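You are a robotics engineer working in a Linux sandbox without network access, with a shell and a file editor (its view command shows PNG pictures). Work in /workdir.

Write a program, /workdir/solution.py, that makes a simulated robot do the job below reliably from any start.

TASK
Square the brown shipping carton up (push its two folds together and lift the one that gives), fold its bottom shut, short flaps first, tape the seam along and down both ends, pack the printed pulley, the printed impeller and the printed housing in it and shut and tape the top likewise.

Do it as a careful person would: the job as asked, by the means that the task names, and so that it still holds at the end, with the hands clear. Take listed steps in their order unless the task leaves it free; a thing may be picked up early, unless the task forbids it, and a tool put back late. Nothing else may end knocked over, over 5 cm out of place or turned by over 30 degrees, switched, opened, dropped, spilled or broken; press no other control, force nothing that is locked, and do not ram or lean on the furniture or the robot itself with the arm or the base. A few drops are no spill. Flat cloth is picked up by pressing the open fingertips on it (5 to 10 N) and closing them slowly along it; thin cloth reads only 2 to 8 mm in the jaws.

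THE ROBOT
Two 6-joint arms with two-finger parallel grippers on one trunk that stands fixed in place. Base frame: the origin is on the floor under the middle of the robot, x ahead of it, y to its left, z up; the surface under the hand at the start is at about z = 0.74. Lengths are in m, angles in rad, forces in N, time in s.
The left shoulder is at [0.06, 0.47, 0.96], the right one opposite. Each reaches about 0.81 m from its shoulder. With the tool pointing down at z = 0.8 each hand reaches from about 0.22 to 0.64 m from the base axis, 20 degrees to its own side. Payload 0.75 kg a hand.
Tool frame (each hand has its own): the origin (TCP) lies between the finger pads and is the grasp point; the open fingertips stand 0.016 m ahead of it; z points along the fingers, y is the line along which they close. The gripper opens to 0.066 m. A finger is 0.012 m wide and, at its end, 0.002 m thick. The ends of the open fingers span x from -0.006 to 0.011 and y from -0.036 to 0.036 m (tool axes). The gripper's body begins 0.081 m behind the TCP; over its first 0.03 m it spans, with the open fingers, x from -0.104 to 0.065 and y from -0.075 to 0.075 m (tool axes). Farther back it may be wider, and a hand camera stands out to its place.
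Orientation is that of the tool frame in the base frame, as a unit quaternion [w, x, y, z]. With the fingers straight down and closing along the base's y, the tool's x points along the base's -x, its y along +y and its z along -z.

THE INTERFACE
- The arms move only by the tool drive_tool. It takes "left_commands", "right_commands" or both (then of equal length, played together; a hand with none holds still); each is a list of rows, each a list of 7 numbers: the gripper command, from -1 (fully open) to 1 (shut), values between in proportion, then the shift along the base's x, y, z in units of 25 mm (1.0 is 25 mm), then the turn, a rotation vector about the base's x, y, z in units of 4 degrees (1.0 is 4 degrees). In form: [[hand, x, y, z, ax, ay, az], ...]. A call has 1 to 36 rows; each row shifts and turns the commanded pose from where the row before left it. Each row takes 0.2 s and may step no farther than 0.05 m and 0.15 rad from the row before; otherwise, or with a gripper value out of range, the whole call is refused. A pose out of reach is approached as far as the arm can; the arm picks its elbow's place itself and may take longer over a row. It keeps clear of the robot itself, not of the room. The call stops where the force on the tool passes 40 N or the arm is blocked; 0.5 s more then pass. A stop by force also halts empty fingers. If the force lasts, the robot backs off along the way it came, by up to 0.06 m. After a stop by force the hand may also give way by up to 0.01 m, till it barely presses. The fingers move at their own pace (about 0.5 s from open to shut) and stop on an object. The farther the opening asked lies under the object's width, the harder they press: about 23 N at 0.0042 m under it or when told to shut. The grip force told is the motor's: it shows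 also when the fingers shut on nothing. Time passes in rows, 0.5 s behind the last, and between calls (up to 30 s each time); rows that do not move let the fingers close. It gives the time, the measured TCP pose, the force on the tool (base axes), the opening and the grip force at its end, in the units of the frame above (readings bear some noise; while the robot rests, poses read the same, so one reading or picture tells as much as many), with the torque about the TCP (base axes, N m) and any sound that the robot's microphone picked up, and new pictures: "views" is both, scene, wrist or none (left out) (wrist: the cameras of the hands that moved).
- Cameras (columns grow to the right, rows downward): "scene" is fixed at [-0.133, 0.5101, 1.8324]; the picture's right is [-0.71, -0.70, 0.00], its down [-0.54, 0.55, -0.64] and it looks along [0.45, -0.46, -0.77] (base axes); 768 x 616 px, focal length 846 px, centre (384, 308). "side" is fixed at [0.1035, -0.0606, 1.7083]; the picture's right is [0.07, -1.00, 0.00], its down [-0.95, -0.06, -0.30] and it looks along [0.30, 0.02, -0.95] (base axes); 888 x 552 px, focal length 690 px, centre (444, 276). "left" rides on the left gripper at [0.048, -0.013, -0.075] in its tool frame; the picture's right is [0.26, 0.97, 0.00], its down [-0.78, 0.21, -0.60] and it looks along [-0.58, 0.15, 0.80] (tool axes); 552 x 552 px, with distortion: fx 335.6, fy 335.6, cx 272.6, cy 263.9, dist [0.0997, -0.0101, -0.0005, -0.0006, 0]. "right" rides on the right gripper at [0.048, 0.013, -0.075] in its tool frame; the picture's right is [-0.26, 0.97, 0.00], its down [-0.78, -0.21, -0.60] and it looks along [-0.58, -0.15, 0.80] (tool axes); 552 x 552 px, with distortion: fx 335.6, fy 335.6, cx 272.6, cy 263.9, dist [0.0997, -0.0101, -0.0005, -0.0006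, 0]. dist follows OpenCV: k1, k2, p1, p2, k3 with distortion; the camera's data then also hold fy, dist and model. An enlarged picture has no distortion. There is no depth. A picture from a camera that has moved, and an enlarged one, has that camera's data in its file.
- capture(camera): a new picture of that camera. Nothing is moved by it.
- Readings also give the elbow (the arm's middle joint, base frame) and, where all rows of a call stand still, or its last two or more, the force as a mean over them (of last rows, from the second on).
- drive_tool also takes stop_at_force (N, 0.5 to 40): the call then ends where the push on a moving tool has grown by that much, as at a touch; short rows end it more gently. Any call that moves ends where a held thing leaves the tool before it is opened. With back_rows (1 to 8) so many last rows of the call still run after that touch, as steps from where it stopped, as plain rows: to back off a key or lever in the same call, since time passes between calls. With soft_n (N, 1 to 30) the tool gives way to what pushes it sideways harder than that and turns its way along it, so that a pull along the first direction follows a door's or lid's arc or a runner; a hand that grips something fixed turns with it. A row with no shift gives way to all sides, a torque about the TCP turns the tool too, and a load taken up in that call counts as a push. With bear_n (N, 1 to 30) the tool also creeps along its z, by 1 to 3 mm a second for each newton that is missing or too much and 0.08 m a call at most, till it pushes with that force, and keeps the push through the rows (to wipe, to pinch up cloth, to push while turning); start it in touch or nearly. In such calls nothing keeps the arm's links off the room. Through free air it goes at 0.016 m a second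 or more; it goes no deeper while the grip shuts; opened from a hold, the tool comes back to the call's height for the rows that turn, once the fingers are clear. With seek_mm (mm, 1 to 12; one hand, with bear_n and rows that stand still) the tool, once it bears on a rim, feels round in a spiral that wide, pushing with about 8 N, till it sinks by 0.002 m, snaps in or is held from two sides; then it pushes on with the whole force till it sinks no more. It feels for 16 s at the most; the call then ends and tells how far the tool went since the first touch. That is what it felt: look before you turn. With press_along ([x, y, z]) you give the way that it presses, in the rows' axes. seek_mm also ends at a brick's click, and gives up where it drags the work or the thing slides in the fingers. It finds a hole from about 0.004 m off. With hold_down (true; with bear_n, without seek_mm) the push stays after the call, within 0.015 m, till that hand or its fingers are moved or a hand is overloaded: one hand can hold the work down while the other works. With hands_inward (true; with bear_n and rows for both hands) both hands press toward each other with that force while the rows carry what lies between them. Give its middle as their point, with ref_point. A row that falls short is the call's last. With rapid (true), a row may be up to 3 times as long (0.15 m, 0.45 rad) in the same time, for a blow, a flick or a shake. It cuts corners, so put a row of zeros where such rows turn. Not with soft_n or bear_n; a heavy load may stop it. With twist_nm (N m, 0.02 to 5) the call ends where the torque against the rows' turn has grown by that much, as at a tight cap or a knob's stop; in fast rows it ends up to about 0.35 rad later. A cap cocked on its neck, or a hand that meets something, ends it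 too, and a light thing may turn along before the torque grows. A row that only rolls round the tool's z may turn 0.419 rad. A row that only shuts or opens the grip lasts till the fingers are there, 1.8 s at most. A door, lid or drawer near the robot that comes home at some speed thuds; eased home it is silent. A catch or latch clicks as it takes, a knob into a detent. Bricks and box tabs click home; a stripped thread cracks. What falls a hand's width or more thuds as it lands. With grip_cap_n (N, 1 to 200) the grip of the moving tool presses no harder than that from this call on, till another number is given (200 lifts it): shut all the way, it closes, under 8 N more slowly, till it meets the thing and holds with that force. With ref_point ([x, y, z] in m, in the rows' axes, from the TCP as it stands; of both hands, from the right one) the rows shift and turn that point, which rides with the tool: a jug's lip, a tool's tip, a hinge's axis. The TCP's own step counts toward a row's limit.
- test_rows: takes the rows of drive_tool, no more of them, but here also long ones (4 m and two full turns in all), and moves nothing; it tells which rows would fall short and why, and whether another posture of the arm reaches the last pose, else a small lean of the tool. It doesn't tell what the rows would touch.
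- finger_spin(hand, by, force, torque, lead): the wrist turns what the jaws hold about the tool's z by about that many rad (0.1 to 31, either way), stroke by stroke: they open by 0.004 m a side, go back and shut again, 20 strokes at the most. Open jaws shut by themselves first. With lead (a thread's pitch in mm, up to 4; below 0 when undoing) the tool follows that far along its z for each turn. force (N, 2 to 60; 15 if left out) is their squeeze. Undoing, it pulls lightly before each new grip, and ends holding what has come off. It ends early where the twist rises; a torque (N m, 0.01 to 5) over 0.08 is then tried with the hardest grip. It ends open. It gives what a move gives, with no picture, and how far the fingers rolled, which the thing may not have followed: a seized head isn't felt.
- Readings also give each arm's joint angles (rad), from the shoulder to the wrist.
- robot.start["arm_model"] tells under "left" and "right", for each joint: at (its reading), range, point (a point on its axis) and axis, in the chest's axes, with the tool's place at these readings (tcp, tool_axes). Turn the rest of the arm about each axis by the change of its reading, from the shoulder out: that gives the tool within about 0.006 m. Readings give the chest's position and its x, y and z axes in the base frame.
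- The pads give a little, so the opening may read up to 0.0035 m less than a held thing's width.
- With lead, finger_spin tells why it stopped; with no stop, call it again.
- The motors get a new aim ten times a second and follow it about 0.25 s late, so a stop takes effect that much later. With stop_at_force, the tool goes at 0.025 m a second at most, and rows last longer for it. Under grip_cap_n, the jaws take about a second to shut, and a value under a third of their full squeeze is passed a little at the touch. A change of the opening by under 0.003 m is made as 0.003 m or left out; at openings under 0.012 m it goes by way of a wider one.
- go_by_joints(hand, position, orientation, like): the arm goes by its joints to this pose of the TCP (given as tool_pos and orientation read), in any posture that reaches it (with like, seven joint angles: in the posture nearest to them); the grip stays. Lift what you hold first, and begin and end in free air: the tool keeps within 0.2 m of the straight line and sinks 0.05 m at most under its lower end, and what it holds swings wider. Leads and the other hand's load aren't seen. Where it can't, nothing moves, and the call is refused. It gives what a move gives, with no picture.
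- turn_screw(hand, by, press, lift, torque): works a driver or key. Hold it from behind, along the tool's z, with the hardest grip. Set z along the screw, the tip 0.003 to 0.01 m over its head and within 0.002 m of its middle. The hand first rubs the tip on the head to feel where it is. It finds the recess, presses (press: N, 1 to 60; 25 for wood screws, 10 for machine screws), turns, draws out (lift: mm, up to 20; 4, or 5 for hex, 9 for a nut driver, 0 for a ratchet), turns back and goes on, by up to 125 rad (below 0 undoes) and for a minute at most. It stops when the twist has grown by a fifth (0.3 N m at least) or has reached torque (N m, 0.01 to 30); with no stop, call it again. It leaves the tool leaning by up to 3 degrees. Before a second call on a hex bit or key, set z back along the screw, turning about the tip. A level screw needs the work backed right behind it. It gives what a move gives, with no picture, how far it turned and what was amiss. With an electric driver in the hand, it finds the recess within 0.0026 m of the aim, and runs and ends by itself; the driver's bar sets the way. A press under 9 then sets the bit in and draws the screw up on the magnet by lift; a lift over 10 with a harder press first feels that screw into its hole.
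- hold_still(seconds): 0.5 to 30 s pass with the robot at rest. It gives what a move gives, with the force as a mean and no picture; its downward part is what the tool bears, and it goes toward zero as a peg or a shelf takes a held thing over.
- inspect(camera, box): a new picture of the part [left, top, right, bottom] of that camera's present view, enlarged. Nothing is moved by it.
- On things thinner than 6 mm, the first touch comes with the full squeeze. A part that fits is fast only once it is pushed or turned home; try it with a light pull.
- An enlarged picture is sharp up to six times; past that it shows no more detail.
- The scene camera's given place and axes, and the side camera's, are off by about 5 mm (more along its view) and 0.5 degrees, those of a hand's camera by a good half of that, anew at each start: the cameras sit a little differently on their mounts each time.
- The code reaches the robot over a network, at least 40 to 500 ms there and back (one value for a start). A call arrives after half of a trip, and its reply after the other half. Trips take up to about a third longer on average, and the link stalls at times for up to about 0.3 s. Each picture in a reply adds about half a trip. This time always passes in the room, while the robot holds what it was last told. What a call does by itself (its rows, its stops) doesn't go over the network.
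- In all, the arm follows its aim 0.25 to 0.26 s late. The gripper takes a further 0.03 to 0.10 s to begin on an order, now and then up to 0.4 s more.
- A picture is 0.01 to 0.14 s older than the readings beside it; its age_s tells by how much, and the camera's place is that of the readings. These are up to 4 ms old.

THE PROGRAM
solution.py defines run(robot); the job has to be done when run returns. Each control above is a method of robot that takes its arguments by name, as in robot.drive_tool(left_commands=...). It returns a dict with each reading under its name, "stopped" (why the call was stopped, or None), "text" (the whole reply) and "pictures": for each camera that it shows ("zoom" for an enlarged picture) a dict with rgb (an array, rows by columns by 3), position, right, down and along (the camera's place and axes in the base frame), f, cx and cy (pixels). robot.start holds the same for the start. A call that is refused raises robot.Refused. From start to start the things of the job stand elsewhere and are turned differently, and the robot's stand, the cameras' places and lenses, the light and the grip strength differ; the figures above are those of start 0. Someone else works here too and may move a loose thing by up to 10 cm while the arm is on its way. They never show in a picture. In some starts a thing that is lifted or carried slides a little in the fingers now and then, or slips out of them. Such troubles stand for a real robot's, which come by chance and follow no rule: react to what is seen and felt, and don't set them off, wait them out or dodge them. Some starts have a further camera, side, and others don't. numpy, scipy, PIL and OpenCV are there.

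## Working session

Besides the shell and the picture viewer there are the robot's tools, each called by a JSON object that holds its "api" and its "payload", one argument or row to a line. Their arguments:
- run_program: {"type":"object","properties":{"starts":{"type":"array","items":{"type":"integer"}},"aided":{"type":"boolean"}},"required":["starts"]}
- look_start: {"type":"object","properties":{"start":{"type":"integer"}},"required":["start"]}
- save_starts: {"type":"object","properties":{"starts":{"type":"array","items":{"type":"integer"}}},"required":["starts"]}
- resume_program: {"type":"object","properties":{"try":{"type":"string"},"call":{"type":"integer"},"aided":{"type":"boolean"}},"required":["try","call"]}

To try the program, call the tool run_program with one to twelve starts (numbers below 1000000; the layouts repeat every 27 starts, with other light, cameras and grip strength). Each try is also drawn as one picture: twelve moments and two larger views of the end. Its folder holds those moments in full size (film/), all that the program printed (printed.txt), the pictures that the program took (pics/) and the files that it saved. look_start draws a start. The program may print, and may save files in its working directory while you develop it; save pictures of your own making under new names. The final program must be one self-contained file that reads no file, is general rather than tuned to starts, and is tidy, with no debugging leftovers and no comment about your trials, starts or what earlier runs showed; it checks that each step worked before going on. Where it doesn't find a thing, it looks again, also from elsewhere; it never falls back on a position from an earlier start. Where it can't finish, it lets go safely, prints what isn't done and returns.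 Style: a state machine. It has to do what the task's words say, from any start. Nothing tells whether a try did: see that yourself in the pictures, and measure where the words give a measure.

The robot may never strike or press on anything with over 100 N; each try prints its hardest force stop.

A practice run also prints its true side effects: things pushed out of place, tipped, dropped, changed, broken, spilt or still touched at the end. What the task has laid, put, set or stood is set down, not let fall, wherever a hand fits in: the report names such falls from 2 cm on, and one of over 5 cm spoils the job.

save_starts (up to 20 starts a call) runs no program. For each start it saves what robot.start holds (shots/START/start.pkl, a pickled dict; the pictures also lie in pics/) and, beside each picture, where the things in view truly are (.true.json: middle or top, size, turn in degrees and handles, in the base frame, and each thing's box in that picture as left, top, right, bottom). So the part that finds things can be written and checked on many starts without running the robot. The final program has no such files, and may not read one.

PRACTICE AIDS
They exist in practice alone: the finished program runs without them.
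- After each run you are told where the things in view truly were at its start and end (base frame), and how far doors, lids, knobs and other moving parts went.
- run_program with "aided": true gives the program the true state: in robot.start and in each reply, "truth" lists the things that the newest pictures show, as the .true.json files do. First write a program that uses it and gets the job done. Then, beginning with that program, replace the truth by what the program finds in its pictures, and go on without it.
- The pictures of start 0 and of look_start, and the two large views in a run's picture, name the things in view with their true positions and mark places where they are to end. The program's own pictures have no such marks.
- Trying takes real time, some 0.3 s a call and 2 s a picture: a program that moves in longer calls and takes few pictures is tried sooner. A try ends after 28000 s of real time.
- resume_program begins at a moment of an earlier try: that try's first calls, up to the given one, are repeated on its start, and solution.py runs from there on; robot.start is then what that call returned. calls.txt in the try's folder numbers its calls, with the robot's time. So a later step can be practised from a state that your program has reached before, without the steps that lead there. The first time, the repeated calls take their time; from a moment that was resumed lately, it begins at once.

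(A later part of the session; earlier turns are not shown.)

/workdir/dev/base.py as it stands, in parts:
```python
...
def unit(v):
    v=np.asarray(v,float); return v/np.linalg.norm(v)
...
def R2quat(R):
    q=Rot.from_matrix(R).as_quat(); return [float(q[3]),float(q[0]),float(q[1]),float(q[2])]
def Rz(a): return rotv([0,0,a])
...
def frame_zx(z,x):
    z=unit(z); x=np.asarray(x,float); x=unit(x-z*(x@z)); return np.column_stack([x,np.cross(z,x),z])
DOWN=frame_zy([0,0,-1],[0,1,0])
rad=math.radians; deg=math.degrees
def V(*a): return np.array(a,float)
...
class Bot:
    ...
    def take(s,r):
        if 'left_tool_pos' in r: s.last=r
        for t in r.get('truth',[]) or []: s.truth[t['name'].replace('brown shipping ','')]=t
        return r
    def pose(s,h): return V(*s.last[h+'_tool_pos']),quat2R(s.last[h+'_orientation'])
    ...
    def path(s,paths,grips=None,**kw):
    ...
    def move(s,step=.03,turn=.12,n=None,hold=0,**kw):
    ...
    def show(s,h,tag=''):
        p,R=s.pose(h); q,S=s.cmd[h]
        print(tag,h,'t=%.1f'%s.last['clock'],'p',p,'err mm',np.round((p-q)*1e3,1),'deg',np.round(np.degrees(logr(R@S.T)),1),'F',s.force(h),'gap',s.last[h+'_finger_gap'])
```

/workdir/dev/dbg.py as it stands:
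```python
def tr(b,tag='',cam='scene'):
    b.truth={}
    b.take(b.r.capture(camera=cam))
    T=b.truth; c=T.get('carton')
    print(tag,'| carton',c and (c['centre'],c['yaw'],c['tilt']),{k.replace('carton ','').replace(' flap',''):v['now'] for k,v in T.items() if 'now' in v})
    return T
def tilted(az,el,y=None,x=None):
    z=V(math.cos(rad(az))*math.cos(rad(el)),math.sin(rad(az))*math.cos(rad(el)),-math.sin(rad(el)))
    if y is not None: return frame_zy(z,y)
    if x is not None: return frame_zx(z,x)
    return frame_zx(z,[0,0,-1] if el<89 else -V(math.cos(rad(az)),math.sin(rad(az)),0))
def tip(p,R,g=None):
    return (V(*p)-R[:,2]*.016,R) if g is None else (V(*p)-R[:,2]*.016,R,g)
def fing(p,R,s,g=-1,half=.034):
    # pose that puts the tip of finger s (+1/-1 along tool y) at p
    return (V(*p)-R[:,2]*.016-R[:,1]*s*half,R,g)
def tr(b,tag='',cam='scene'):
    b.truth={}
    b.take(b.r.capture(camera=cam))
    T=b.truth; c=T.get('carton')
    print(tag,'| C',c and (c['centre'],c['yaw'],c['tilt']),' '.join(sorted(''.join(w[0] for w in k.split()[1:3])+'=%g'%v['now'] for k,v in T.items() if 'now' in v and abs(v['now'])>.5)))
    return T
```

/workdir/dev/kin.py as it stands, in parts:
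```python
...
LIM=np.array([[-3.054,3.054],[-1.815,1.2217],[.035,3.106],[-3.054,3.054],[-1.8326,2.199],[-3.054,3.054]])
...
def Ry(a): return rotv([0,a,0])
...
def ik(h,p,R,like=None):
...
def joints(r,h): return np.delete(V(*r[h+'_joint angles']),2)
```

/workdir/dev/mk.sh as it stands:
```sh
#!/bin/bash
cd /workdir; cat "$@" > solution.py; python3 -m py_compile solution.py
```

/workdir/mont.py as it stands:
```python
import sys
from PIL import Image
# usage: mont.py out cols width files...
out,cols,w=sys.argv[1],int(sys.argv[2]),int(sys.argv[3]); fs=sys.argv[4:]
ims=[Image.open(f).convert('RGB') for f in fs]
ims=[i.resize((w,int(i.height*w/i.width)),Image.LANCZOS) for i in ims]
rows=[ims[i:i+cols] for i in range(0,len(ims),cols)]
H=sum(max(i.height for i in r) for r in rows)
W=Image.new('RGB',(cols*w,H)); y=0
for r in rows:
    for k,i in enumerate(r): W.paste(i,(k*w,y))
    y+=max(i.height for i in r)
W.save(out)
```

{"api": "resume_program", "payload": {
  "try": "005_start15",
  "call": 22,
  "aided": true
}}

```text
start 15: the program ran to its end; ended at 61 s after 17 calls; force stops 0; side effects: none; picture: runs/010_start15/film.png
truly, at the start (base frame, m): brown shipping carton middle [0.37, -0.095, 0.742], turned -90.0 degrees; printed pulley middle [0.282, 0.121, 0.755], turned -2.0 degrees; brown shipping carton inside top [0.325, -0.095, 0.818], turned -90.0 degrees; printed impeller middle [0.585, 0.117, 0.754], turned 124.0 degrees; printed housing middle [0.429, 0.256, 0.757], turned -140.0 degrees; brown shipping carton left wall middle [0.37, -0.06, 0.748], turned to 2.0 degrees (shut 90.0, open 0.0); brown shipping carton left bottom flap middle [0.285, -0.06, 0.748], turned to 0.0 degrees (shut 90.0, open 0.0); brown shipping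 carton front bottom flap middle [0.281, -0.095, 0.742], turned to 0.0 degrees (shut 90.0, open 0.0); brown shipping carton back wall middle [0.37, -0.245, 0.751], turned to 178.0 degrees (shut 90.0, open 0.0); brown shipping carton back bottom flap middle [0.281, -0.245, 0.751], turned to 0.0 degrees (shut 90.0, open 0.0); brown shipping carton left top flap middle [0.455, -0.06, 0.748], turned to 0.0 degrees (shut 90.0, open 0.0); brown shipping carton front top flap middle [0.459, -0.095, 0.742], turned to 0.0 degrees (shut 90.0, open 0.0); brown shipping carton right wall middle [0.37, -0.28, 0.744], turned to 2.0 degrees (shut 90.0, open 0.0); brown shipping carton back top flap middle [0.459, -0.245, 0.751], turned to 0.0 degrees (shut 90.0, open 0.0); brown shipping carton right bottom flap middle [0.285, -0.28, 0.744], turned to -0.0 degrees (shut 90.0, open 0.0); brown shipping carton right top flap middle [0.455, -0.28, 0.744], turned to -0.0 degrees (shut 90.0, open 0.0)
truly, at the end (base frame, m): brown shipping carton middle [0.385, -0.152, 0.742], turned -85.0 degrees; printed pulley middle [0.282, 0.121, 0.755], turned -2.0 degrees; brown shipping carton inside top [0.34, -0.156, 0.818], turned -85.0 degrees; printed impeller middle [0.585, 0.117, 0.754], turned 124.0 degrees; printed housing middle [0.429, 0.256, 0.757], turned -140.0 degrees; brown shipping carton right wall middle [0.396, -0.277, 0.817], turned to 78.9 degrees (shut 90.0, open 0.0); brown shipping carton right bottom flap middle [0.312, -0.285, 0.817], turned to -0.0 degrees (shut 90.0, open 0.0); brown shipping carton back wall middle [0.387, -0.18, 0.893], turned to 101.1 degrees (shut 90.0, open 0.0); brown shipping carton right top flap middle [0.481, -0.269, 0.817], turned to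 -0.0 degrees (shut 90.0, open 0.0); brown shipping carton back bottom flap middle [0.299, -0.188, 0.893], turned to 0.0 degrees (shut 90.0, open 0.0); brown shipping carton back top flap middle [0.476, -0.172, 0.893], turned to 0.0 degrees (shut 90.0, open 0.0); red scrap tray middle [0.49, 0.38, 0.754], turned -90.0 degrees; blue tape gun middle [0.424, -0.485, 0.769], turned 8.0 degrees; brown shipping carton front bottom flap middle [0.296, -0.16, 0.742], turned to 0.8 degrees (shut 90.0, open 0.0); brown shipping carton front top flap middle [0.473, -0.143, 0.742], turned to 0.2 degrees (shut 90.0, open 0.0); brown shipping carton left wall middle [0.376, -0.055, 0.818], turned to 78.9 degrees (shut 90.0, open 0.0)
truly, parts that move: brown shipping carton left wall turns from 90 (shut) to 0 (open) degrees: 2 at the start, 2 to 135 on the way, 78.9 at the end; brown shipping carton left bottom flap turns from 90 (shut) to 0 (open) degrees: 0 at the start, 0 to 0 on the way, 0 at the end; brown shipping carton front bottom flap turns from 90 (shut) to 0 (open) degrees: 0 at the start, 0 to 0.8 on the way, 0.8 at the end; brown shipping carton back wall turns from 90 (shut) to 0 (open) degrees: 178 at the start, 45 to 178 on the way, 101.1 at the end; brown shipping carton back bottom flap turns from 90 (shut) to 0 (open) degrees: 0 at the start, 0 to 0 on the way, 0 at the end; brown shipping carton left top flap turns from 90 (shut) to 0 (open) degrees: 0 at the start, 0 to 0 on the way, 0 at the end; brown shipping carton front top flap turns from 90 (shut) to 0 (open) degrees: 0 at the start, 0 to 0.2 on the way, 0.2 at the end; brown shipping carton right wall turns from 90 (shut) to 0 (open) degrees: 2 at the start, 2 to 135 on the way, 78.9 at the end
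begin | C ([0.376, -0.092, 0.742], -87.0, 0) bw=150.4 lw=29.6 rw=29.6
50 | C ([0.377, -0.086, 0.742], -87.0, 0) bw=132 lw=48 rw=48
 right t=43.1 p [ 0.3747 -0.2667  0.8666] err mm [-1.3 -5.9 -1.1] deg [-1.8  1.   0.1] F [-2.2 -2.2 -3.9] gap 0.0659
80 | C ([0.384, -0.085, 0.747], -84.0, 3) bw=98.7 lw=81.3 rw=81.3
 right t=45.8 p [ 0.381  -0.1819  0.9128] err mm [ 5.   3.8 28.4] deg [ 1.7 -2.   1.3] F [-11.5 -15.8  23.4] gap 0.0667
 left t=45.8 p [0.3773 0.0344 0.7525] err mm [6.3 4.5 1.8] deg [-0.2 -0.2  1. ] F [-4.4 10.7  7.2] gap 0.0659
left away | C ([0.388, -0.073, 0.742], -85.0, 0) bw=100.8 lw=79.2 rw=79.2
92 | C ([0.388, -0.072, 0.742], -85.0, 0) bw=88.7 lw=91.3 rw=91.3
 right t=51.3 p [ 0.3804 -0.1518  0.9076] err mm [ 4.4  2.2 21. ] deg [ 0.6 -1.1 -0.3] F [-6.4 -7.3 17.3] gap 0.0662
125 | C ([0.397, -0.084, 0.742], -86.0, 0) bw=45 lw=135 rw=135
 right t=53.9 p [ 0.3822 -0.0668  0.8649] err mm [ 6.2 -5.2 13.8] deg [-1.3 -0.5  0.2] F [ -8.6 -11.6  12.2] gap 0.0659
back | C ([0.385, -0.151, 0.742], -84.0, 0) bw=78.4 lw=101.6 rw=101.6
rel | C ([0.385, -0.152, 0.742], -85.0, 0) bw=101.1 fb=0.8 lw=78.9 rw=78.9
```

```bash
cd /workdir
cat >> dev/dbg.py <<'E'
def check(h,poses,like=None,tag=''):
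    qs=[]
    for p in poses:
        q=ik(h,p[0],p[1],like)
        if q is None: print(tag,h,'UNREACHABLE',p[0]); return
        qs.append(q); like=q
    qs=np.degrees(qs); print(tag,h,'first',qs[0].round(),'last',qs[-1].round(),'min',qs.min(0).round(),'max',qs.max(0).round())
def spin(pose,c,R,d=(0,0,0)): return (c+R@(pose[0]-c)+V(*d),R@pose[1])
E
cat > dev/e4.py <<'E'
def run(robot):
    b=Bot(robot); b.grip={'left':-1,'right':-1}
    T=tr(b,'begin'); L=V(*T['carton left wall']['centre']); Rw=V(*T['carton right wall']['centre'])
    up=V(.0,.19,.98)*.03; L=L+up; Rw=Rw+up; n=unit((L-Rw)*V(1,1,0)); mid=(L+Rw)/2
    RL=frame_zx(-n,[0,0,-1]); RR=frame_zx(n,[0,0,-1])
    def both(d,z=0): return dict(left=tip(L+n*d+V(0,0,z),RL),right=tip(Rw-n*d+V(0,0,z),RR))
    b.move(**both(.04,.1)); b.move(**both(.04)); b.show('left'); b.show('right')
    b.move(**both(-.012),step=.006); b.show('left'); b.show('right')
    tgt=V(.38,-.02,.93); yaw=Rz(-math.atan2(-n[0],n[1]))
    b.move(**{h:spin(b.cmd[h],mid,np.eye(3),(0,0,.08)) for h in b.cmd},step=.015); tr(b,'lift'); mid=mid+V(0,0,.08)
    b.move(**{h:spin(b.cmd[h],mid,yaw,tgt-mid) for h in b.cmd},step=.02); b.show('left'); b.show('right')
    b.path({h:[spin(b.cmd[h],tgt,Ry(a)) for a in np.radians(np.linspace(0,90,16)[1:])] for h in b.cmd}); T=tr(b,'rolled'); b.show('left'); b.show('right')
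    print(b.last['left_joint angles'],b.last['right_joint angles'])
    b.move(**{h:spin(b.cmd[h],mid,np.eye(3),(0,0,-.075)) for h in b.cmd},step=.008); tr(b,'down'); b.show('left'); b.show('right')
    b.move(left=spin(b.cmd['left'],mid,np.eye(3),(0,.06,0)),right=spin(b.cmd['right'],mid,np.eye(3),(0,-.06,0)),step=.008); T=tr(b,'free')
    for k,v in T.items():
        if 'carton' in k: print(k,v.get('centre'),v.get('pivot'),v.get('axis'),v.get('handles'))
    robot.capture(camera='side')
E
dev/mk.sh dev/base.py dev/kin.py dev/dbg.py dev/e4.py; tail -2 runs/010_start15/calls.txt
```

```text
38 60.3 s drive_tool
39 60.5 s capture
```

{"api": "resume_program", "payload": {
  "try": "010_start15",
  "call": 39,
  "aided": true
}}

```text
start 15: the program ran to its end; ended at 84 s after 14 calls; force stops 0; side effects: none; picture: runs/011_start15/film.png
truly, at the start (base frame, m): brown shipping carton middle [0.37, -0.095, 0.742], turned -90.0 degrees; printed pulley middle [0.282, 0.121, 0.755], turned -2.0 degrees; brown shipping carton inside top [0.325, -0.095, 0.818], turned -90.0 degrees; printed impeller middle [0.585, 0.117, 0.754], turned 124.0 degrees; printed housing middle [0.429, 0.256, 0.757], turned -140.0 degrees; brown shipping carton left wall middle [0.37, -0.06, 0.748], turned to 2.0 degrees (shut 90.0, open 0.0); brown shipping carton left bottom flap middle [0.285, -0.06, 0.748], turned to 0.0 degrees (shut 90.0, open 0.0); brown shipping carton front bottom flap middle [0.281, -0.095, 0.742], turned to 0.0 degrees (shut 90.0, open 0.0); brown shipping carton back wall middle [0.37, -0.245, 0.751], turned to 178.0 degrees (shut 90.0, open 0.0); brown shipping carton back bottom flap middle [0.281, -0.245, 0.751], turned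 to 0.0 degrees (shut 90.0, open 0.0); brown shipping carton left top flap middle [0.455, -0.06, 0.748], turned to 0.0 degrees (shut 90.0, open 0.0); brown shipping carton front top flap middle [0.459, -0.095, 0.742], turned to 0.0 degrees (shut 90.0, open 0.0); brown shipping carton right wall middle [0.37, -0.28, 0.744], turned to 2.0 degrees (shut 90.0, open 0.0); brown shipping carton back top flap middle [0.459, -0.245, 0.751], turned to 0.0 degrees (shut 90.0, open 0.0); brown shipping carton right bottom flap middle [0.285, -0.28, 0.744], turned to -0.0 degrees (shut 90.0, open 0.0); brown shipping carton right top flap middle [0.455, -0.28, 0.744], turned to -0.0 degrees (shut 90.0, open 0.0)
truly, at the end (base frame, m): brown shipping carton middle [0.283, -0.011, 0.877], turned -96.0 degrees; printed pulley middle [0.282, 0.121, 0.755], turned -2.0 degrees; brown shipping carton inside top [0.359, -0.025, 0.921], turned -96.0 degrees; printed impeller middle [0.585, 0.117, 0.754], turned 124.0 degrees; brown shipping carton right wall middle [0.347, -0.126, 0.865], turned to 93.6 degrees (shut 90.0, open 0.0); brown shipping carton left wall middle [0.372, 0.095, 0.889], turned to 93.6 degrees (shut 90.0, open 0.0); brown shipping carton left top flap middle [0.373, 0.104, 0.805], turned to 1.5 degrees (shut 90.0, open 0.0); brown shipping carton right top flap middle [0.348, -0.116, 0.781], turned to -0.0 degrees (shut 90.0, open 0.0); brown shipping carton right bottom flap middle [0.347, -0.135, 0.95], turned to -0.0 degrees (shut 90.0, open 0.0); brown shipping carton left bottom flap middle [0.372, 0.086, 0.974], turned to 0.0 degrees (shut 90.0, open 0.0); brown shipping carton back wall middle [0.436, -0.019, 0.877], turned to 86.4 degrees (shut 90.0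, open 0.0); brown shipping carton back top flap middle [0.437, -0.009, 0.789], turned to 0.0 degrees (shut 90.0, open 0.0); brown shipping carton back bottom flap middle [0.436, -0.029, 0.966], turned to 0.0 degrees (shut 90.0, open 0.0); brown shipping carton front top flap middle [0.284, -0.002, 0.789], turned to 0.3 degrees (shut 90.0, open 0.0); brown shipping carton front bottom flap middle [0.283, -0.021, 0.966], turned to 0.7 degrees (shut 90.0, open 0.0); red scrap tray middle [0.49, 0.38, 0.754], turned -90.0 degrees
truly, parts that move: brown shipping carton left wall turns from 90 (shut) to 0 (open) degrees: 2 at the start, 2 to 135 on the way, 93.6 at the end; brown shipping carton left bottom flap turns from 90 (shut) to 0 (open) degrees: 0 at the start, 0 to 0 on the way, 0 at the end; brown shipping carton front bottom flap turns from 90 (shut) to 0 (open) degrees: 0 at the start, 0 to 0.8 on the way, 0.7 at the end; brown shipping carton back wall turns from 90 (shut) to 0 (open) degrees: 178 at the start, 45 to 178 on the way, 86.4 at the end; brown shipping carton back bottom flap turns from 90 (shut) to 0 (open) degrees: 0 at the start, 0 to 0 on the way, 0 at the end; brown shipping carton left top flap turns from 90 (shut) to 0 (open) degrees: 0 at the start, 0 to 10.1 on the way, 1.5 at the end; brown shipping carton front top flap turns from 90 (shut) to 0 (open) degrees: 0 at the start, 0 to 0.3 on the way, 0.3 at the end; brown shipping carton right wall turns from 90 (shut) to 0 (open) degrees: 2 at the start, 2 to 135 on the way, 93.6 at the end
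 1.8] F [-8.4 18.   8.9] gap 0.0659
 right t=69.0 p [ 0.4034 -0.2893  0.8504] err mm [  7. -14.   4.] deg [ 1.1  0.7 -1.1] F [  3.8 -11.    1.6] gap 0.0659
lift | C ([0.391, -0.155, 0.809], -85.0, 2) bw=93 fb=0.7 lw=87 rw=87
 left t=73.6 p [0.3948 0.1034 0.9241] err mm [14.8  8.  -6.4] deg [1.3 1.  2.9] F [ 8.1  2.6 -6.4] gap 0.0656
 right t=73.6 p [ 0.3877 -0.1481  0.9226] err mm [  7.7 -12.7  -6.9] deg [ 0.1  1.7 -0.7] F [ -2.  -10.2  -3.1] gap 0.0659
rolled | C ([0.292, -0.011, 0.945], -97.0, 91) bw=83.9 fb=0.7 lt=10.1 lw=96.1 rw=96.1
 left t=77.3 p [0.3921 0.1058 0.9194] err mm [ 11.6  10.4 -10.6] deg [2.7 1.3 2.1] F [ 1.1  5.1 -6.6] gap 0.0659
 right t=77.3 p [ 0.3912 -0.1464  0.9286] err mm [ 11.7 -11.   -1.4] deg [ 0.2  0.6 -2.7] F [ 5.4 -5.2 -3.8] gap 0.0659
[0.469, 0.552, 0.0, 2.04, 1.986, 1.276, -1.051] [0.368, 0.518, 0.0, 2.121, 1.941, 1.377, -1.094]
down | C ([0.289, -0.011, 0.877], -98.0, 91) bw=84 fb=0.7 lt=7 lw=96 rw=96
 left t=80.3 p [0.3888 0.106  0.8521] err mm [ 8.3 10.6 -2.9] deg [2.3 1.1 1.9] F [-5.   9.1  4.1] gap 0.0659
 right t=80.3 p [ 0.3873 -0.1463  0.8592] err mm [  7.8 -10.9   4.2] deg [ 0.   1.2 -2.5] F [-5.2 -7.1  7.4] gap 0.0659
free | C ([0.283, -0.011, 0.877], -96.0, 90) bw=86.4 fb=0.7 lt=1.5 lw=93.6 rw=93.6
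carton [0.283, -0.011, 0.877] None None None
carton inside None None None None
carton right wall [0.347, -0.126, 0.865] [0.272, -0.12, 0.865] [-0.01, -0.11, 0.99] None
carton left wall [0.372, 0.095, 0.889] [0.447, 0.09, 0.889] [-0.01, -0.11, 0.99] None
carton left top flap [0.373, 0.104, 0.805] [0.372, 0.101, 0.843] [-1.0, 0.05, 0.0] [[0.373, 0.106, 0.775]]
carton right top flap [0.348, -0.116, 0.781] [0.347, -0.12, 0.819] [1.0, -0.05, 0.0] [[0.348, -0.113, 0.751]]
carton right bottom flap [0.347, -0.135, 0.95] [0.347, -0.131, 0.912] [-1.0, 0.05, 0.0] [[0.323, -0.137, 0.979]]
carton left bottom flap [0.372, 0.086, 0.974] [0.372, 0.09, 0.936] [1.0, -0.05, 0.0] [[0.396, 0.082, 1.003]]
carton back wall [0.436, -0.019, 0.877] [0.422, -0.127, 0.865] [-0.01, -0.11, 0.99] None
carton back top flap [0.437, -0.009, 0.789] [0.437, -0.013, 0.827] [0.11, 0.99, 0.11] [[0.437, -0.006, 0.759]]
carton back bottom flap [0.436, -0.029, 0.966] [0.436, -0.024, 0.928] [-0.11, -0.99, -0.11] [[0.432, -0.067, 0.991]]
carton front top flap [0.284, -0.002, 0.789] [0.283, -0.006, 0.827] [-0.11, -0.99, -0.11] [[0.284, 0.002, 0.759]]
carton front bottom flap [0.283, -0.021, 0.966] [0.283, -0.017, 0.928] [0.11, 0.99, 0.11] [[0.287, 0.011, 0.999]]
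```

```bash
cd /workdir; P=runs/011_start15/pics; python3 mont.py /tmp/m.png 3 560 $(ls $P/*scene.png | tail -4 | head -2) $(ls $P/*side.png | tail -1)
```

```text
(no output)
```

View /tmp/m.png

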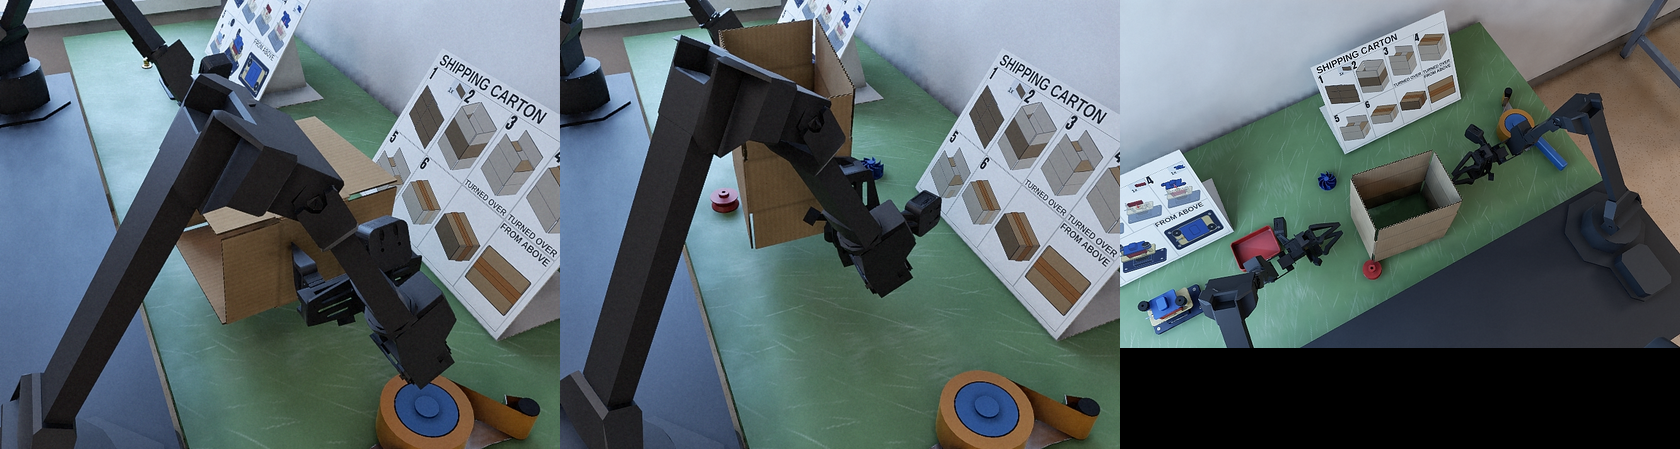

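```bash
cd /workdir
tail -7 runs/011_start15/calls.txt; cat > dev/e5.py <<'E'
def run(robot):
    b=Bot(robot); b.grip={'left':-1,'right':-1}
    b.cmd['left']=(b.cmd['left'][0]-V(.0116,.0104,-.0106),b.cmd['left'][1]); b.cmd['right']=(b.cmd['right'][0]-V(.0117,-.011,-.0014),b.cmd['right'][1])
    I=np.eye(3); mid=V(0,0,0)
    b.move(left=spin(b.cmd['left'],mid,I,(.03,-.04,0)),right=spin(b.cmd['right'],mid,I,(.03,-.04,0)),step=.01)
    b.move(**{h:spin(b.cmd[h],mid,I,(0,0,-.085)) for h in b.cmd},step=.008)
    b.move(left=spin(b.cmd['left'],mid,I,(0,.06,0)),right=spin(b.cmd['right'],mid,I,(0,-.06,0)),step=.008); T=tr(b,'free')
    H={h:V(*T['carton %s bottom flap'%h]['pivot']) for h in b.cmd}
    n=unit((H['left']-H['right'])*V(1,1,0)); N={'left':-n,'right':n}; Z=V(0,0,1); print(H)
    def pose(h,a,r):
        e=rad(40+35*np.clip(a/135,0,1)); z=N[h]*math.cos(e)-Z*math.sin(e)
        R=frame_zx(z,[-1,0,0])
        return tip(H[h]+r*(N[h]*math.sin(rad(a))+Z*math.cos(rad(a)))+.004*(-N[h]*math.cos(rad(a))+Z*math.sin(rad(a))),R,1)
    b.move(**{h:spin(pose(h,-30,.05),mid,I,-N[h]*.03) for h in H})
    def arc(a0,a1): b.path({h:[pose(h,a,.05-.01*max(a,0)/135) for a in np.linspace(a0,a1,9)[1:]] for h in H})
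    b.move(**{h:pose(h,-30,.05) for h in H})
    for a0,a1 in((-30,45),(45,90),(90,125),(125,150)):
        arc(a0,a1); tr(b,a1,'side')
    b.show('left'); b.show('right')
    arc(150,60); b.move(**{h:spin(b.cmd[h],mid,I,-N[h]*.08+Z*.08) for h in H}); tr(b,'rel','side')
E
dev/mk.sh dev/base.py dev/kin.py dev/dbg.py dev/e5.py
```

```text
47 77.3 s drive_tool
48 77.5 s capture
49 80.3 s drive_tool
50 80.5 s capture
51 82.9 s drive_tool
52 83.1 s capture
53 83.4 s capture
```

{"api": "resume_program", "payload": {
  "try": "011_start15",
  "call": 48,
  "aided": true
}}

```text
start 15: the program ran to its end; ended at 103 s after 17 calls; force stops 0; side effects: none; picture: runs/012_start15/film.png
truly, at the start (base frame, m): brown shipping carton middle [0.37, -0.095, 0.742], turned -90.0 degrees; printed pulley middle [0.282, 0.121, 0.755], turned -2.0 degrees; brown shipping carton inside top [0.325, -0.095, 0.818], turned -90.0 degrees; printed impeller middle [0.585, 0.117, 0.754], turned 124.0 degrees; printed housing middle [0.429, 0.256, 0.757], turned -140.0 degrees; brown shipping carton left wall middle [0.37, -0.06, 0.748], turned to 2.0 degrees (shut 90.0, open 0.0); brown shipping carton left bottom flap middle [0.285, -0.06, 0.748], turned to 0.0 degrees (shut 90.0, open 0.0); brown shipping carton front bottom flap middle [0.281, -0.095, 0.742], turned to 0.0 degrees (shut 90.0, open 0.0); brown shipping carton back wall middle [0.37, -0.245, 0.751], turned to 178.0 degrees (shut 90.0, open 0.0); brown shipping carton back bottom flap middle [0.281, -0.245, 0.751], turned to 0.0 degrees (shut 90.0, open 0.0); brown shipping carton left top flap middle [0.455, -0.06, 0.748], turned to 0.0 degrees (shut 90.0, open 0.0); brown shipping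 carton front top flap middle [0.459, -0.095, 0.742], turned to 0.0 degrees (shut 90.0, open 0.0); brown shipping carton right wall middle [0.37, -0.28, 0.744], turned to 2.0 degrees (shut 90.0, open 0.0); brown shipping carton back top flap middle [0.459, -0.245, 0.751], turned to 0.0 degrees (shut 90.0, open 0.0); brown shipping carton right bottom flap middle [0.285, -0.28, 0.744], turned to -0.0 degrees (shut 90.0, open 0.0); brown shipping carton right top flap middle [0.455, -0.28, 0.744], turned to -0.0 degrees (shut 90.0, open 0.0)
truly, at the end (base frame, m): brown shipping carton middle [0.316, -0.012, 0.866], turned -94.0 degrees; printed pulley middle [0.282, 0.121, 0.755], turned -2.0 degrees; brown shipping carton inside top [0.393, -0.017, 0.911], turned -94.0 degrees; printed impeller middle [0.585, 0.117, 0.754], turned 124.0 degrees; printed housing middle [0.429, 0.259, 0.757], turned -141.0 degrees; brown shipping carton left bottom flap middle [0.395, 0.063, 0.944], turned to 37.5 degrees (shut 90.0, open 0.0); brown shipping carton right bottom flap middle [0.385, -0.136, 0.951], turned to 1.8 degrees (shut 90.0, open 0.0); brown shipping carton left wall middle [0.399, 0.086, 0.866], turned to 83.1 degrees (shut 90.0, open 0.0); brown shipping carton right wall middle [0.385, -0.137, 0.866], turned to 83.1 degrees (shut 90.0, open 0.0); brown shipping carton back bottom flap middle [0.468, -0.04, 0.955], turned to -1.0 degrees (shut 90.0, open 0.0); brown shipping carton front bottom flap middle [0.312, -0.012, 0.955], turned to -6.1 degrees (shut 90.0, open 0.0); brown shipping carton back wall middle [0.467, -0.04, 0.866], turned to 96.9 degrees (shut 90.0, open 0.0); brown shipping carton right top flap middle [0.384, -0.137, 0.782], turned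 to -0.0 degrees (shut 90.0, open 0.0); brown shipping carton left top flap middle [0.399, 0.085, 0.782], turned to 1.2 degrees (shut 90.0, open 0.0); brown shipping carton front top flap middle [0.317, -0.012, 0.778], turned to 1.0 degrees (shut 90.0, open 0.0); brown shipping carton back top flap middle [0.467, -0.04, 0.778], turned to 0.7 degrees (shut 90.0, open 0.0)
truly, parts that move: brown shipping carton left wall turns from 90 (shut) to 0 (open) degrees: 2 at the start, 2 to 97.7 on the way, 83.1 at the end; brown shipping carton left bottom flap turns from 90 (shut) to 0 (open) degrees: 0 at the start, 0 to 68.3 on the way, 37.5 at the end; brown shipping carton front bottom flap turns from 90 (shut) to 0 (open) degrees: 0 at the start, -18.2 to 0.8 on the way, -6.1 at the end; brown shipping carton back wall turns from 90 (shut) to 0 (open) degrees: 178 at the start, 82.3 to 178 on the way, 96.9 at the end; brown shipping carton back bottom flap turns from 90 (shut) to 0 (open) degrees: 0 at the start, -1 to 0 on the way, -1 at the end; brown shipping carton left top flap turns from 90 (shut) to 0 (open) degrees: 0 at the start, 0 to 10.1 on the way, 1.2 at the end; brown shipping carton front top flap turns from 90 (shut) to 0 (open) degrees: 0 at the start, -3.5 to 1 on the way, 1 at the end; brown shipping carton right wall turns from 90 (shut) to 0 (open) degrees: 2 at the start, 2 to 97.7 on the way, 83.1 at the end
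free | C ([0.314, -0.039, 0.866], -97.0, 90) bw=89.8 fb=0.7 ft=0.8 lt=1.2 lw=90.2 rw=90.2
{'left': array([0.404, 0.062, 0.913]), 'right': array([ 0.376, -0.16 ,  0.913])}
45 | C ([0.322, -0.021, 0.866], -94.0, 90) bt=0.6 bw=99.3 fb=-2.4 lb=29.2 lt=1.2 lw=80.7 rb=13.8 rw=80.7
90 | C ([0.336, -0.01, 0.866], -94.0, 90) bb=-1 bt=7.3 bw=101.6 fb=-13.8 ft=-3.4 lb=55.9 lt=1.2 lw=78.4 rb=3.6 rw=78.4
125 | C ([0.336, -0.011, 0.866], -94.0, 90) bb=-1 bt=7.4 bw=99 fb=-15.1 ft=-3.1 lb=65 lt=1.2 lw=81 rb=10.4 rw=81
150 | C ([0.334, -0.011, 0.866], -94.0, 90) bb=-1 bt=6 bw=98.9 fb=-18.2 ft=-1.8 lb=68.3 lt=1.2 lw=81.1 rb=11.6 rw=81.1
 left t=98.3 p [0.4277 0.0411 0.9405] err mm [26.  -2.3 43.7] deg [-6.4 -1.8  0.7] F [16.2 -9.1 28.5] gap 0.0
 right t=98.3 p [ 0.3936 -0.143   0.9278] err mm [15.3 -1.6 31. ] deg [ 2.4 -0.8 -0.1] F [ 0.3 -3.7 30.4] gap 0.0
rel | C ([0.316, -0.012, 0.866], -94.0, 90) bb=-1 bt=0.7 bw=96.9 fb=-6.1 ft=1 lb=37.5 lt=1.2 lw=83.1 rb=1.8 rw=83.1
```

```bash
cd /workdir; P=runs/012_start15/pics; python3 - <<'E'
from PIL import Image
import glob
fs=sorted(glob.glob('/workdir/runs/012_start15/pics/*side.png'))[-5:]
W=Image.new('RGB',(1800,440))
for i,f in enumerate([fs[0],fs[1],fs[4]]): W.paste(Image.open(f).crop((310,170,610,390)).resize((600,440),Image.LANCZOS),(600*i,0))
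W.save('/tmp/m.png')
E
```

```text
(no output)
```

View /tmp/m.png

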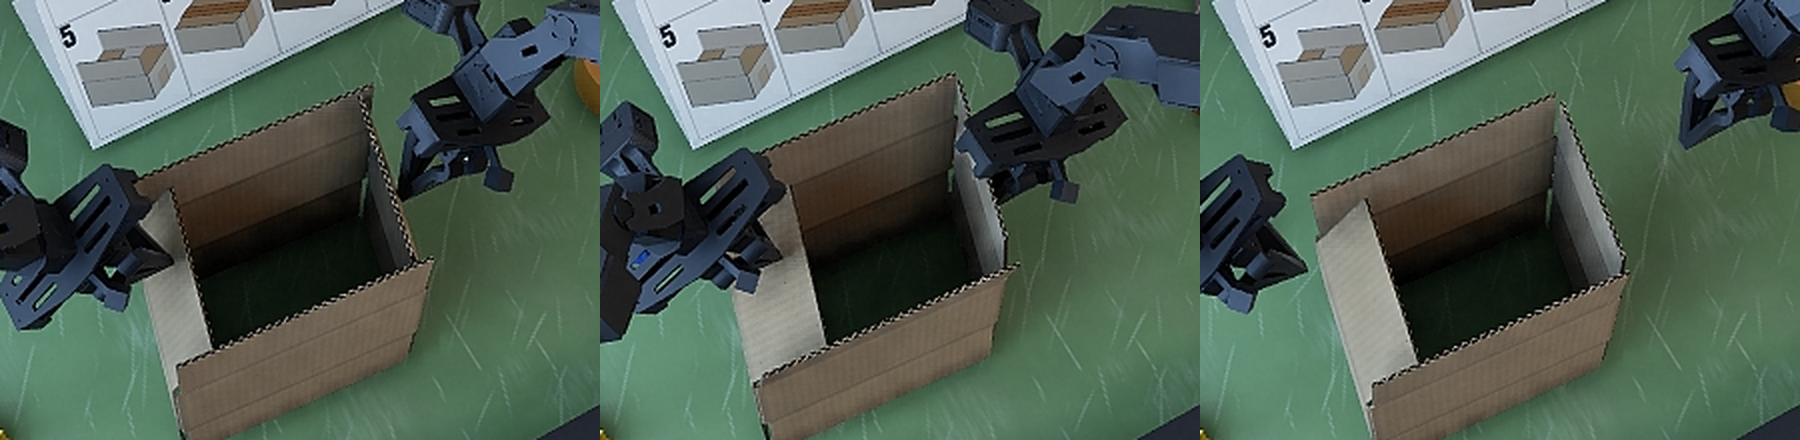

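```bash
cd /workdir
cat > dev/e6.py <<'E'
import pickle
def run(robot):
    b=Bot(robot); rng=np.random.default_rng(1); out=[]
    PARK={'left':(V(.15,.62,1.1),DOWN),'right':(V(.15,-.68,1.1),DOWN)}
    b.move(step=.045,**PARK)
    ref=[robot.capture(camera=c)['pictures'][c] for c in('scene','side')]
    for h,sg in(('left',1),('right',-1)):
        n=0
        while n<16:
            p=V(rng.uniform(.28,.46),sg*rng.uniform(-.05,.35),rng.uniform(.9,1.08))
            el=rng.uniform(0,90); R=tilted(-sg*rng.uniform(0,110),el); R=R@Rz(rng.uniform(-math.pi,math.pi))
            a=R@V(-.58,sg*.15,.8); t=p+a*(.74-p[2])/a[2]
            q=ik(h,p,R,joints(b.last,h))
            if a[2]>-.5 or not(.28<t[0]<.6 and abs(t[1])<.5) or q is None or (np.abs(q-LIM.T).min(0)<.3).any() or (q<LIM[:,0]).any() or (q>LIM[:,1]).any() or abs(q[4])<.4: continue
            if n%4==3:
                p,R=b.cmd[h]; b.move(**{h:(p+V(0,0,.03),R@Rz(.3))}); b.move(**{h:(p,R)})
            else:
                try: b.take(robot.go_by_joints(hand=h,position=p.tolist(),orientation=R2quat(R)))
                except robot.Refused as e: print(e); continue
                b.cmd[h]=b.pose(h)
            r=robot.capture(camera=h); n+=1
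            out.append((h,{k:v for k,v in b.last.items() if k.startswith(h)},r['pictures'][h]))
        robot.go_by_joints(hand=h,position=PARK[h][0].tolist(),orientation=R2quat(DOWN))
    pickle.dump((ref,out,b.truth),open('cal.pkl','wb'))
E
dev/mk.sh dev/base.py dev/kin.py dev/dbg.py dev/e6.py
```

```text
(no output)
```

{"api": "run_program", "payload": {
  "starts": [15,42],
  "aided": true
}}

```text
start 15: the program ran to its end; ended at 101 s after 77 calls; force stops 0; side effects: none; picture: runs/013_start15/film.png
truly, at the start (base frame, m): brown shipping carton middle [0.37, -0.095, 0.742], turned -90.0 degrees; printed pulley middle [0.282, 0.121, 0.755], turned -2.0 degrees; brown shipping carton inside top [0.325, -0.095, 0.818], turned -90.0 degrees; printed impeller middle [0.585, 0.117, 0.754], turned 124.0 degrees; printed housing middle [0.429, 0.256, 0.757], turned -140.0 degrees; brown shipping carton left wall middle [0.37, -0.06, 0.748], turned to 2.0 degrees (shut 90.0, open 0.0); brown shipping carton left bottom flap middle [0.285, -0.06, 0.748], turned to 0.0 degrees (shut 90.0, open 0.0); brown shipping carton front bottom flap middle [0.281, -0.095, 0.742], turned to 0.0 degrees (shut 90.0, open 0.0); brown shipping carton back wall middle [0.37, -0.245, 0.751], turned to 178.0 degrees (shut 90.0, open 0.0); brown shipping carton back bottom flap middle [0.281, -0.245, 0.751], turned to 0.0 degrees (shut 90.0, open 0.0); brown shipping carton left top flap middle [0.455, -0.06, 0.748], turned to 0.0 degrees (shut 90.0, open 0.0); brown shipping carton front top flap middle [0.459, -0.095, 0.742], turned to 0.0 degrees (shut 90.0, open 0.0); brown shipping carton right wall middle [0.37, -0.28, 0.744], turned to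 2.0 degrees (shut 90.0, open 0.0); brown shipping carton back top flap middle [0.459, -0.245, 0.751], turned to 0.0 degrees (shut 90.0, open 0.0); brown shipping carton right bottom flap middle [0.285, -0.28, 0.744], turned to -0.0 degrees (shut 90.0, open 0.0); brown shipping carton right top flap middle [0.455, -0.28, 0.744], turned to -0.0 degrees (shut 90.0, open 0.0)
truly, at the end (base frame, m): printed pulley middle [0.282, 0.121, 0.755], turned -2.0 degrees; brown shipping carton inside top [0.325, -0.095, 0.818], turned -90.0 degrees; printed impeller middle [0.585, 0.117, 0.754], turned 124.0 degrees; printed housing middle [0.429, 0.256, 0.757], turned -140.0 degrees; thumb nut middle [0.424, 0.587, 0.834], turned -90.0 degrees; idler lever middle [0.422, 0.628, 0.811], turned -90.0 degrees; extruder cover middle [0.44, 0.63, 0.831], turned -90.0 degrees; worn drive gear middle [0.44, 0.63, 0.808], turned 90.0 degrees
truly, parts that move: brown shipping carton left wall turns from 90 (shut) to 0 (open) degrees: 2 at the start, 2 to 2 on the way, 2 at the end; brown shipping carton left bottom flap turns from 90 (shut) to 0 (open) degrees: 0 at the start, 0 to 0 on the way, 0 at the end; brown shipping carton front bottom flap turns from 90 (shut) to 0 (open) degrees: 0 at the start, 0 to 0 on the way, 0 at the end; brown shipping carton back wall turns from 90 (shut) to 0 (open) degrees: 178 at the start, 178 to 178 on the way, 178 at the end; brown shipping carton back bottom flap turns from 90 (shut) to 0 (open) degrees: 0 at the start, 0 to 0 on the way, 0 at the end; brown shipping carton left top flap turns from 90 (shut) to 0 (open) degrees: 0 at the start, 0 to 0 on the way, 0 at the end; brown shipping carton front top flap turns from 90 (shut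) to 0 (open) degrees: 0 at the start, 0 to 0 on the way, 0 at the end; brown shipping carton right wall turns from 90 (shut) to 0 (open) degrees: 2 at the start, 2 to 2 on the way, 2 at the end

start 42: the program ran to its end; ended at 100 s after 77 calls; force stops 0; side effects: none; picture: runs/013_start42/film.png
truly, at the start (base frame, m): brown shipping carton middle [0.37, -0.095, 0.742], turned -90.0 degrees; printed pulley middle [0.282, 0.121, 0.755], turned -2.0 degrees; brown shipping carton inside top [0.325, -0.095, 0.818], turned -90.0 degrees; printed impeller middle [0.585, 0.117, 0.754], turned 124.0 degrees; printed housing middle [0.429, 0.256, 0.757], turned -140.0 degrees; brown shipping carton left wall middle [0.37, -0.06, 0.748], turned to 2.0 degrees (shut 90.0, open 0.0); brown shipping carton front bottom flap middle [0.281, -0.095, 0.742], turned to 0.0 degrees (shut 90.0, open 0.0); brown shipping carton left bottom flap middle [0.285, -0.06, 0.748], turned to 0.0 degrees (shut 90.0, open 0.0); brown shipping carton back wall middle [0.37, -0.245, 0.751], turned to 178.0 degrees (shut 90.0, open 0.0); brown shipping carton back bottom flap middle [0.281, -0.245, 0.751], turned to 0.0 degrees (shut 90.0, open 0.0); brown shipping carton left top flap middle [0.455, -0.06, 0.748], turned to 0.0 degrees (shut 90.0, open 0.0); brown shipping carton front top flap middle [0.459, -0.095, 0.742], turned to 0.0 degrees (shut 90.0, open 0.0); brown shipping carton back top flap middle [0.459, -0.245, 0.751], turned to 0.0 degrees (shut 90.0, open 0.0); blue tape gun middle [0.424, -0.485, 0.769], turned 8.0 degrees; leaflet middle [0.739, -0.18, 0.873], turned -90.0 degrees
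truly, at the end (base frame, m): brown shipping carton middle [0.37, -0.095, 0.742], turned -90.0 degrees; printed pulley middle [0.282, 0.121, 0.755], turned -2.0 degrees; brown shipping carton inside top [0.325, -0.095, 0.818], turned -90.0 degrees; printed impeller middle [0.585, 0.117, 0.754], turned 124.0 degrees; printed housing middle [0.429, 0.256, 0.757], turned -140.0 degrees
truly, parts that move: brown shipping carton left wall turns from 90 (shut) to 0 (open) degrees: 2 at the start, 2 to 2 on the way, 2 at the end; brown shipping carton front bottom flap turns from 90 (shut) to 0 (open) degrees: 0 at the start, 0 to 0 on the way, 0 at the end; brown shipping carton left bottom flap turns from 90 (shut) to 0 (open) degrees: 0 at the start, 0 to 0 on the way, 0 at the end; brown shipping carton back wall turns from 90 (shut) to 0 (open) degrees: 178 at the start, 178 to 178 on the way, 178 at the end; brown shipping carton back bottom flap turns from 90 (shut) to 0 (open) degrees: 0 at the start, 0 to 0 on the way, 0 at the end; brown shipping carton left top flap turns from 90 (shut) to 0 (open) degrees: 0 at the start, 0 to 0 on the way, 0 at the end; brown shipping carton front top flap turns from 90 (shut) to 0 (open) degrees: 0 at the start, 0 to 0 on the way, 0 at the end; brown shipping carton back top flap turns from 90 (shut) to 0 (open) degrees: 0 at the start, 0 to 0 on the way, 0 at the end
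```

```bash
cd /workdir; ls runs/013* runs/014* | head -30
```

```text
runs/013_start15:
cal.pkl
calls.txt
film
film.png
pics
printed.txt
solution.py

runs/013_start42:
cal.pkl
calls.txt
film
film.png
pics
printed.txt
solution.pyls: cannot access 'runs/014*': No such file or directory
```

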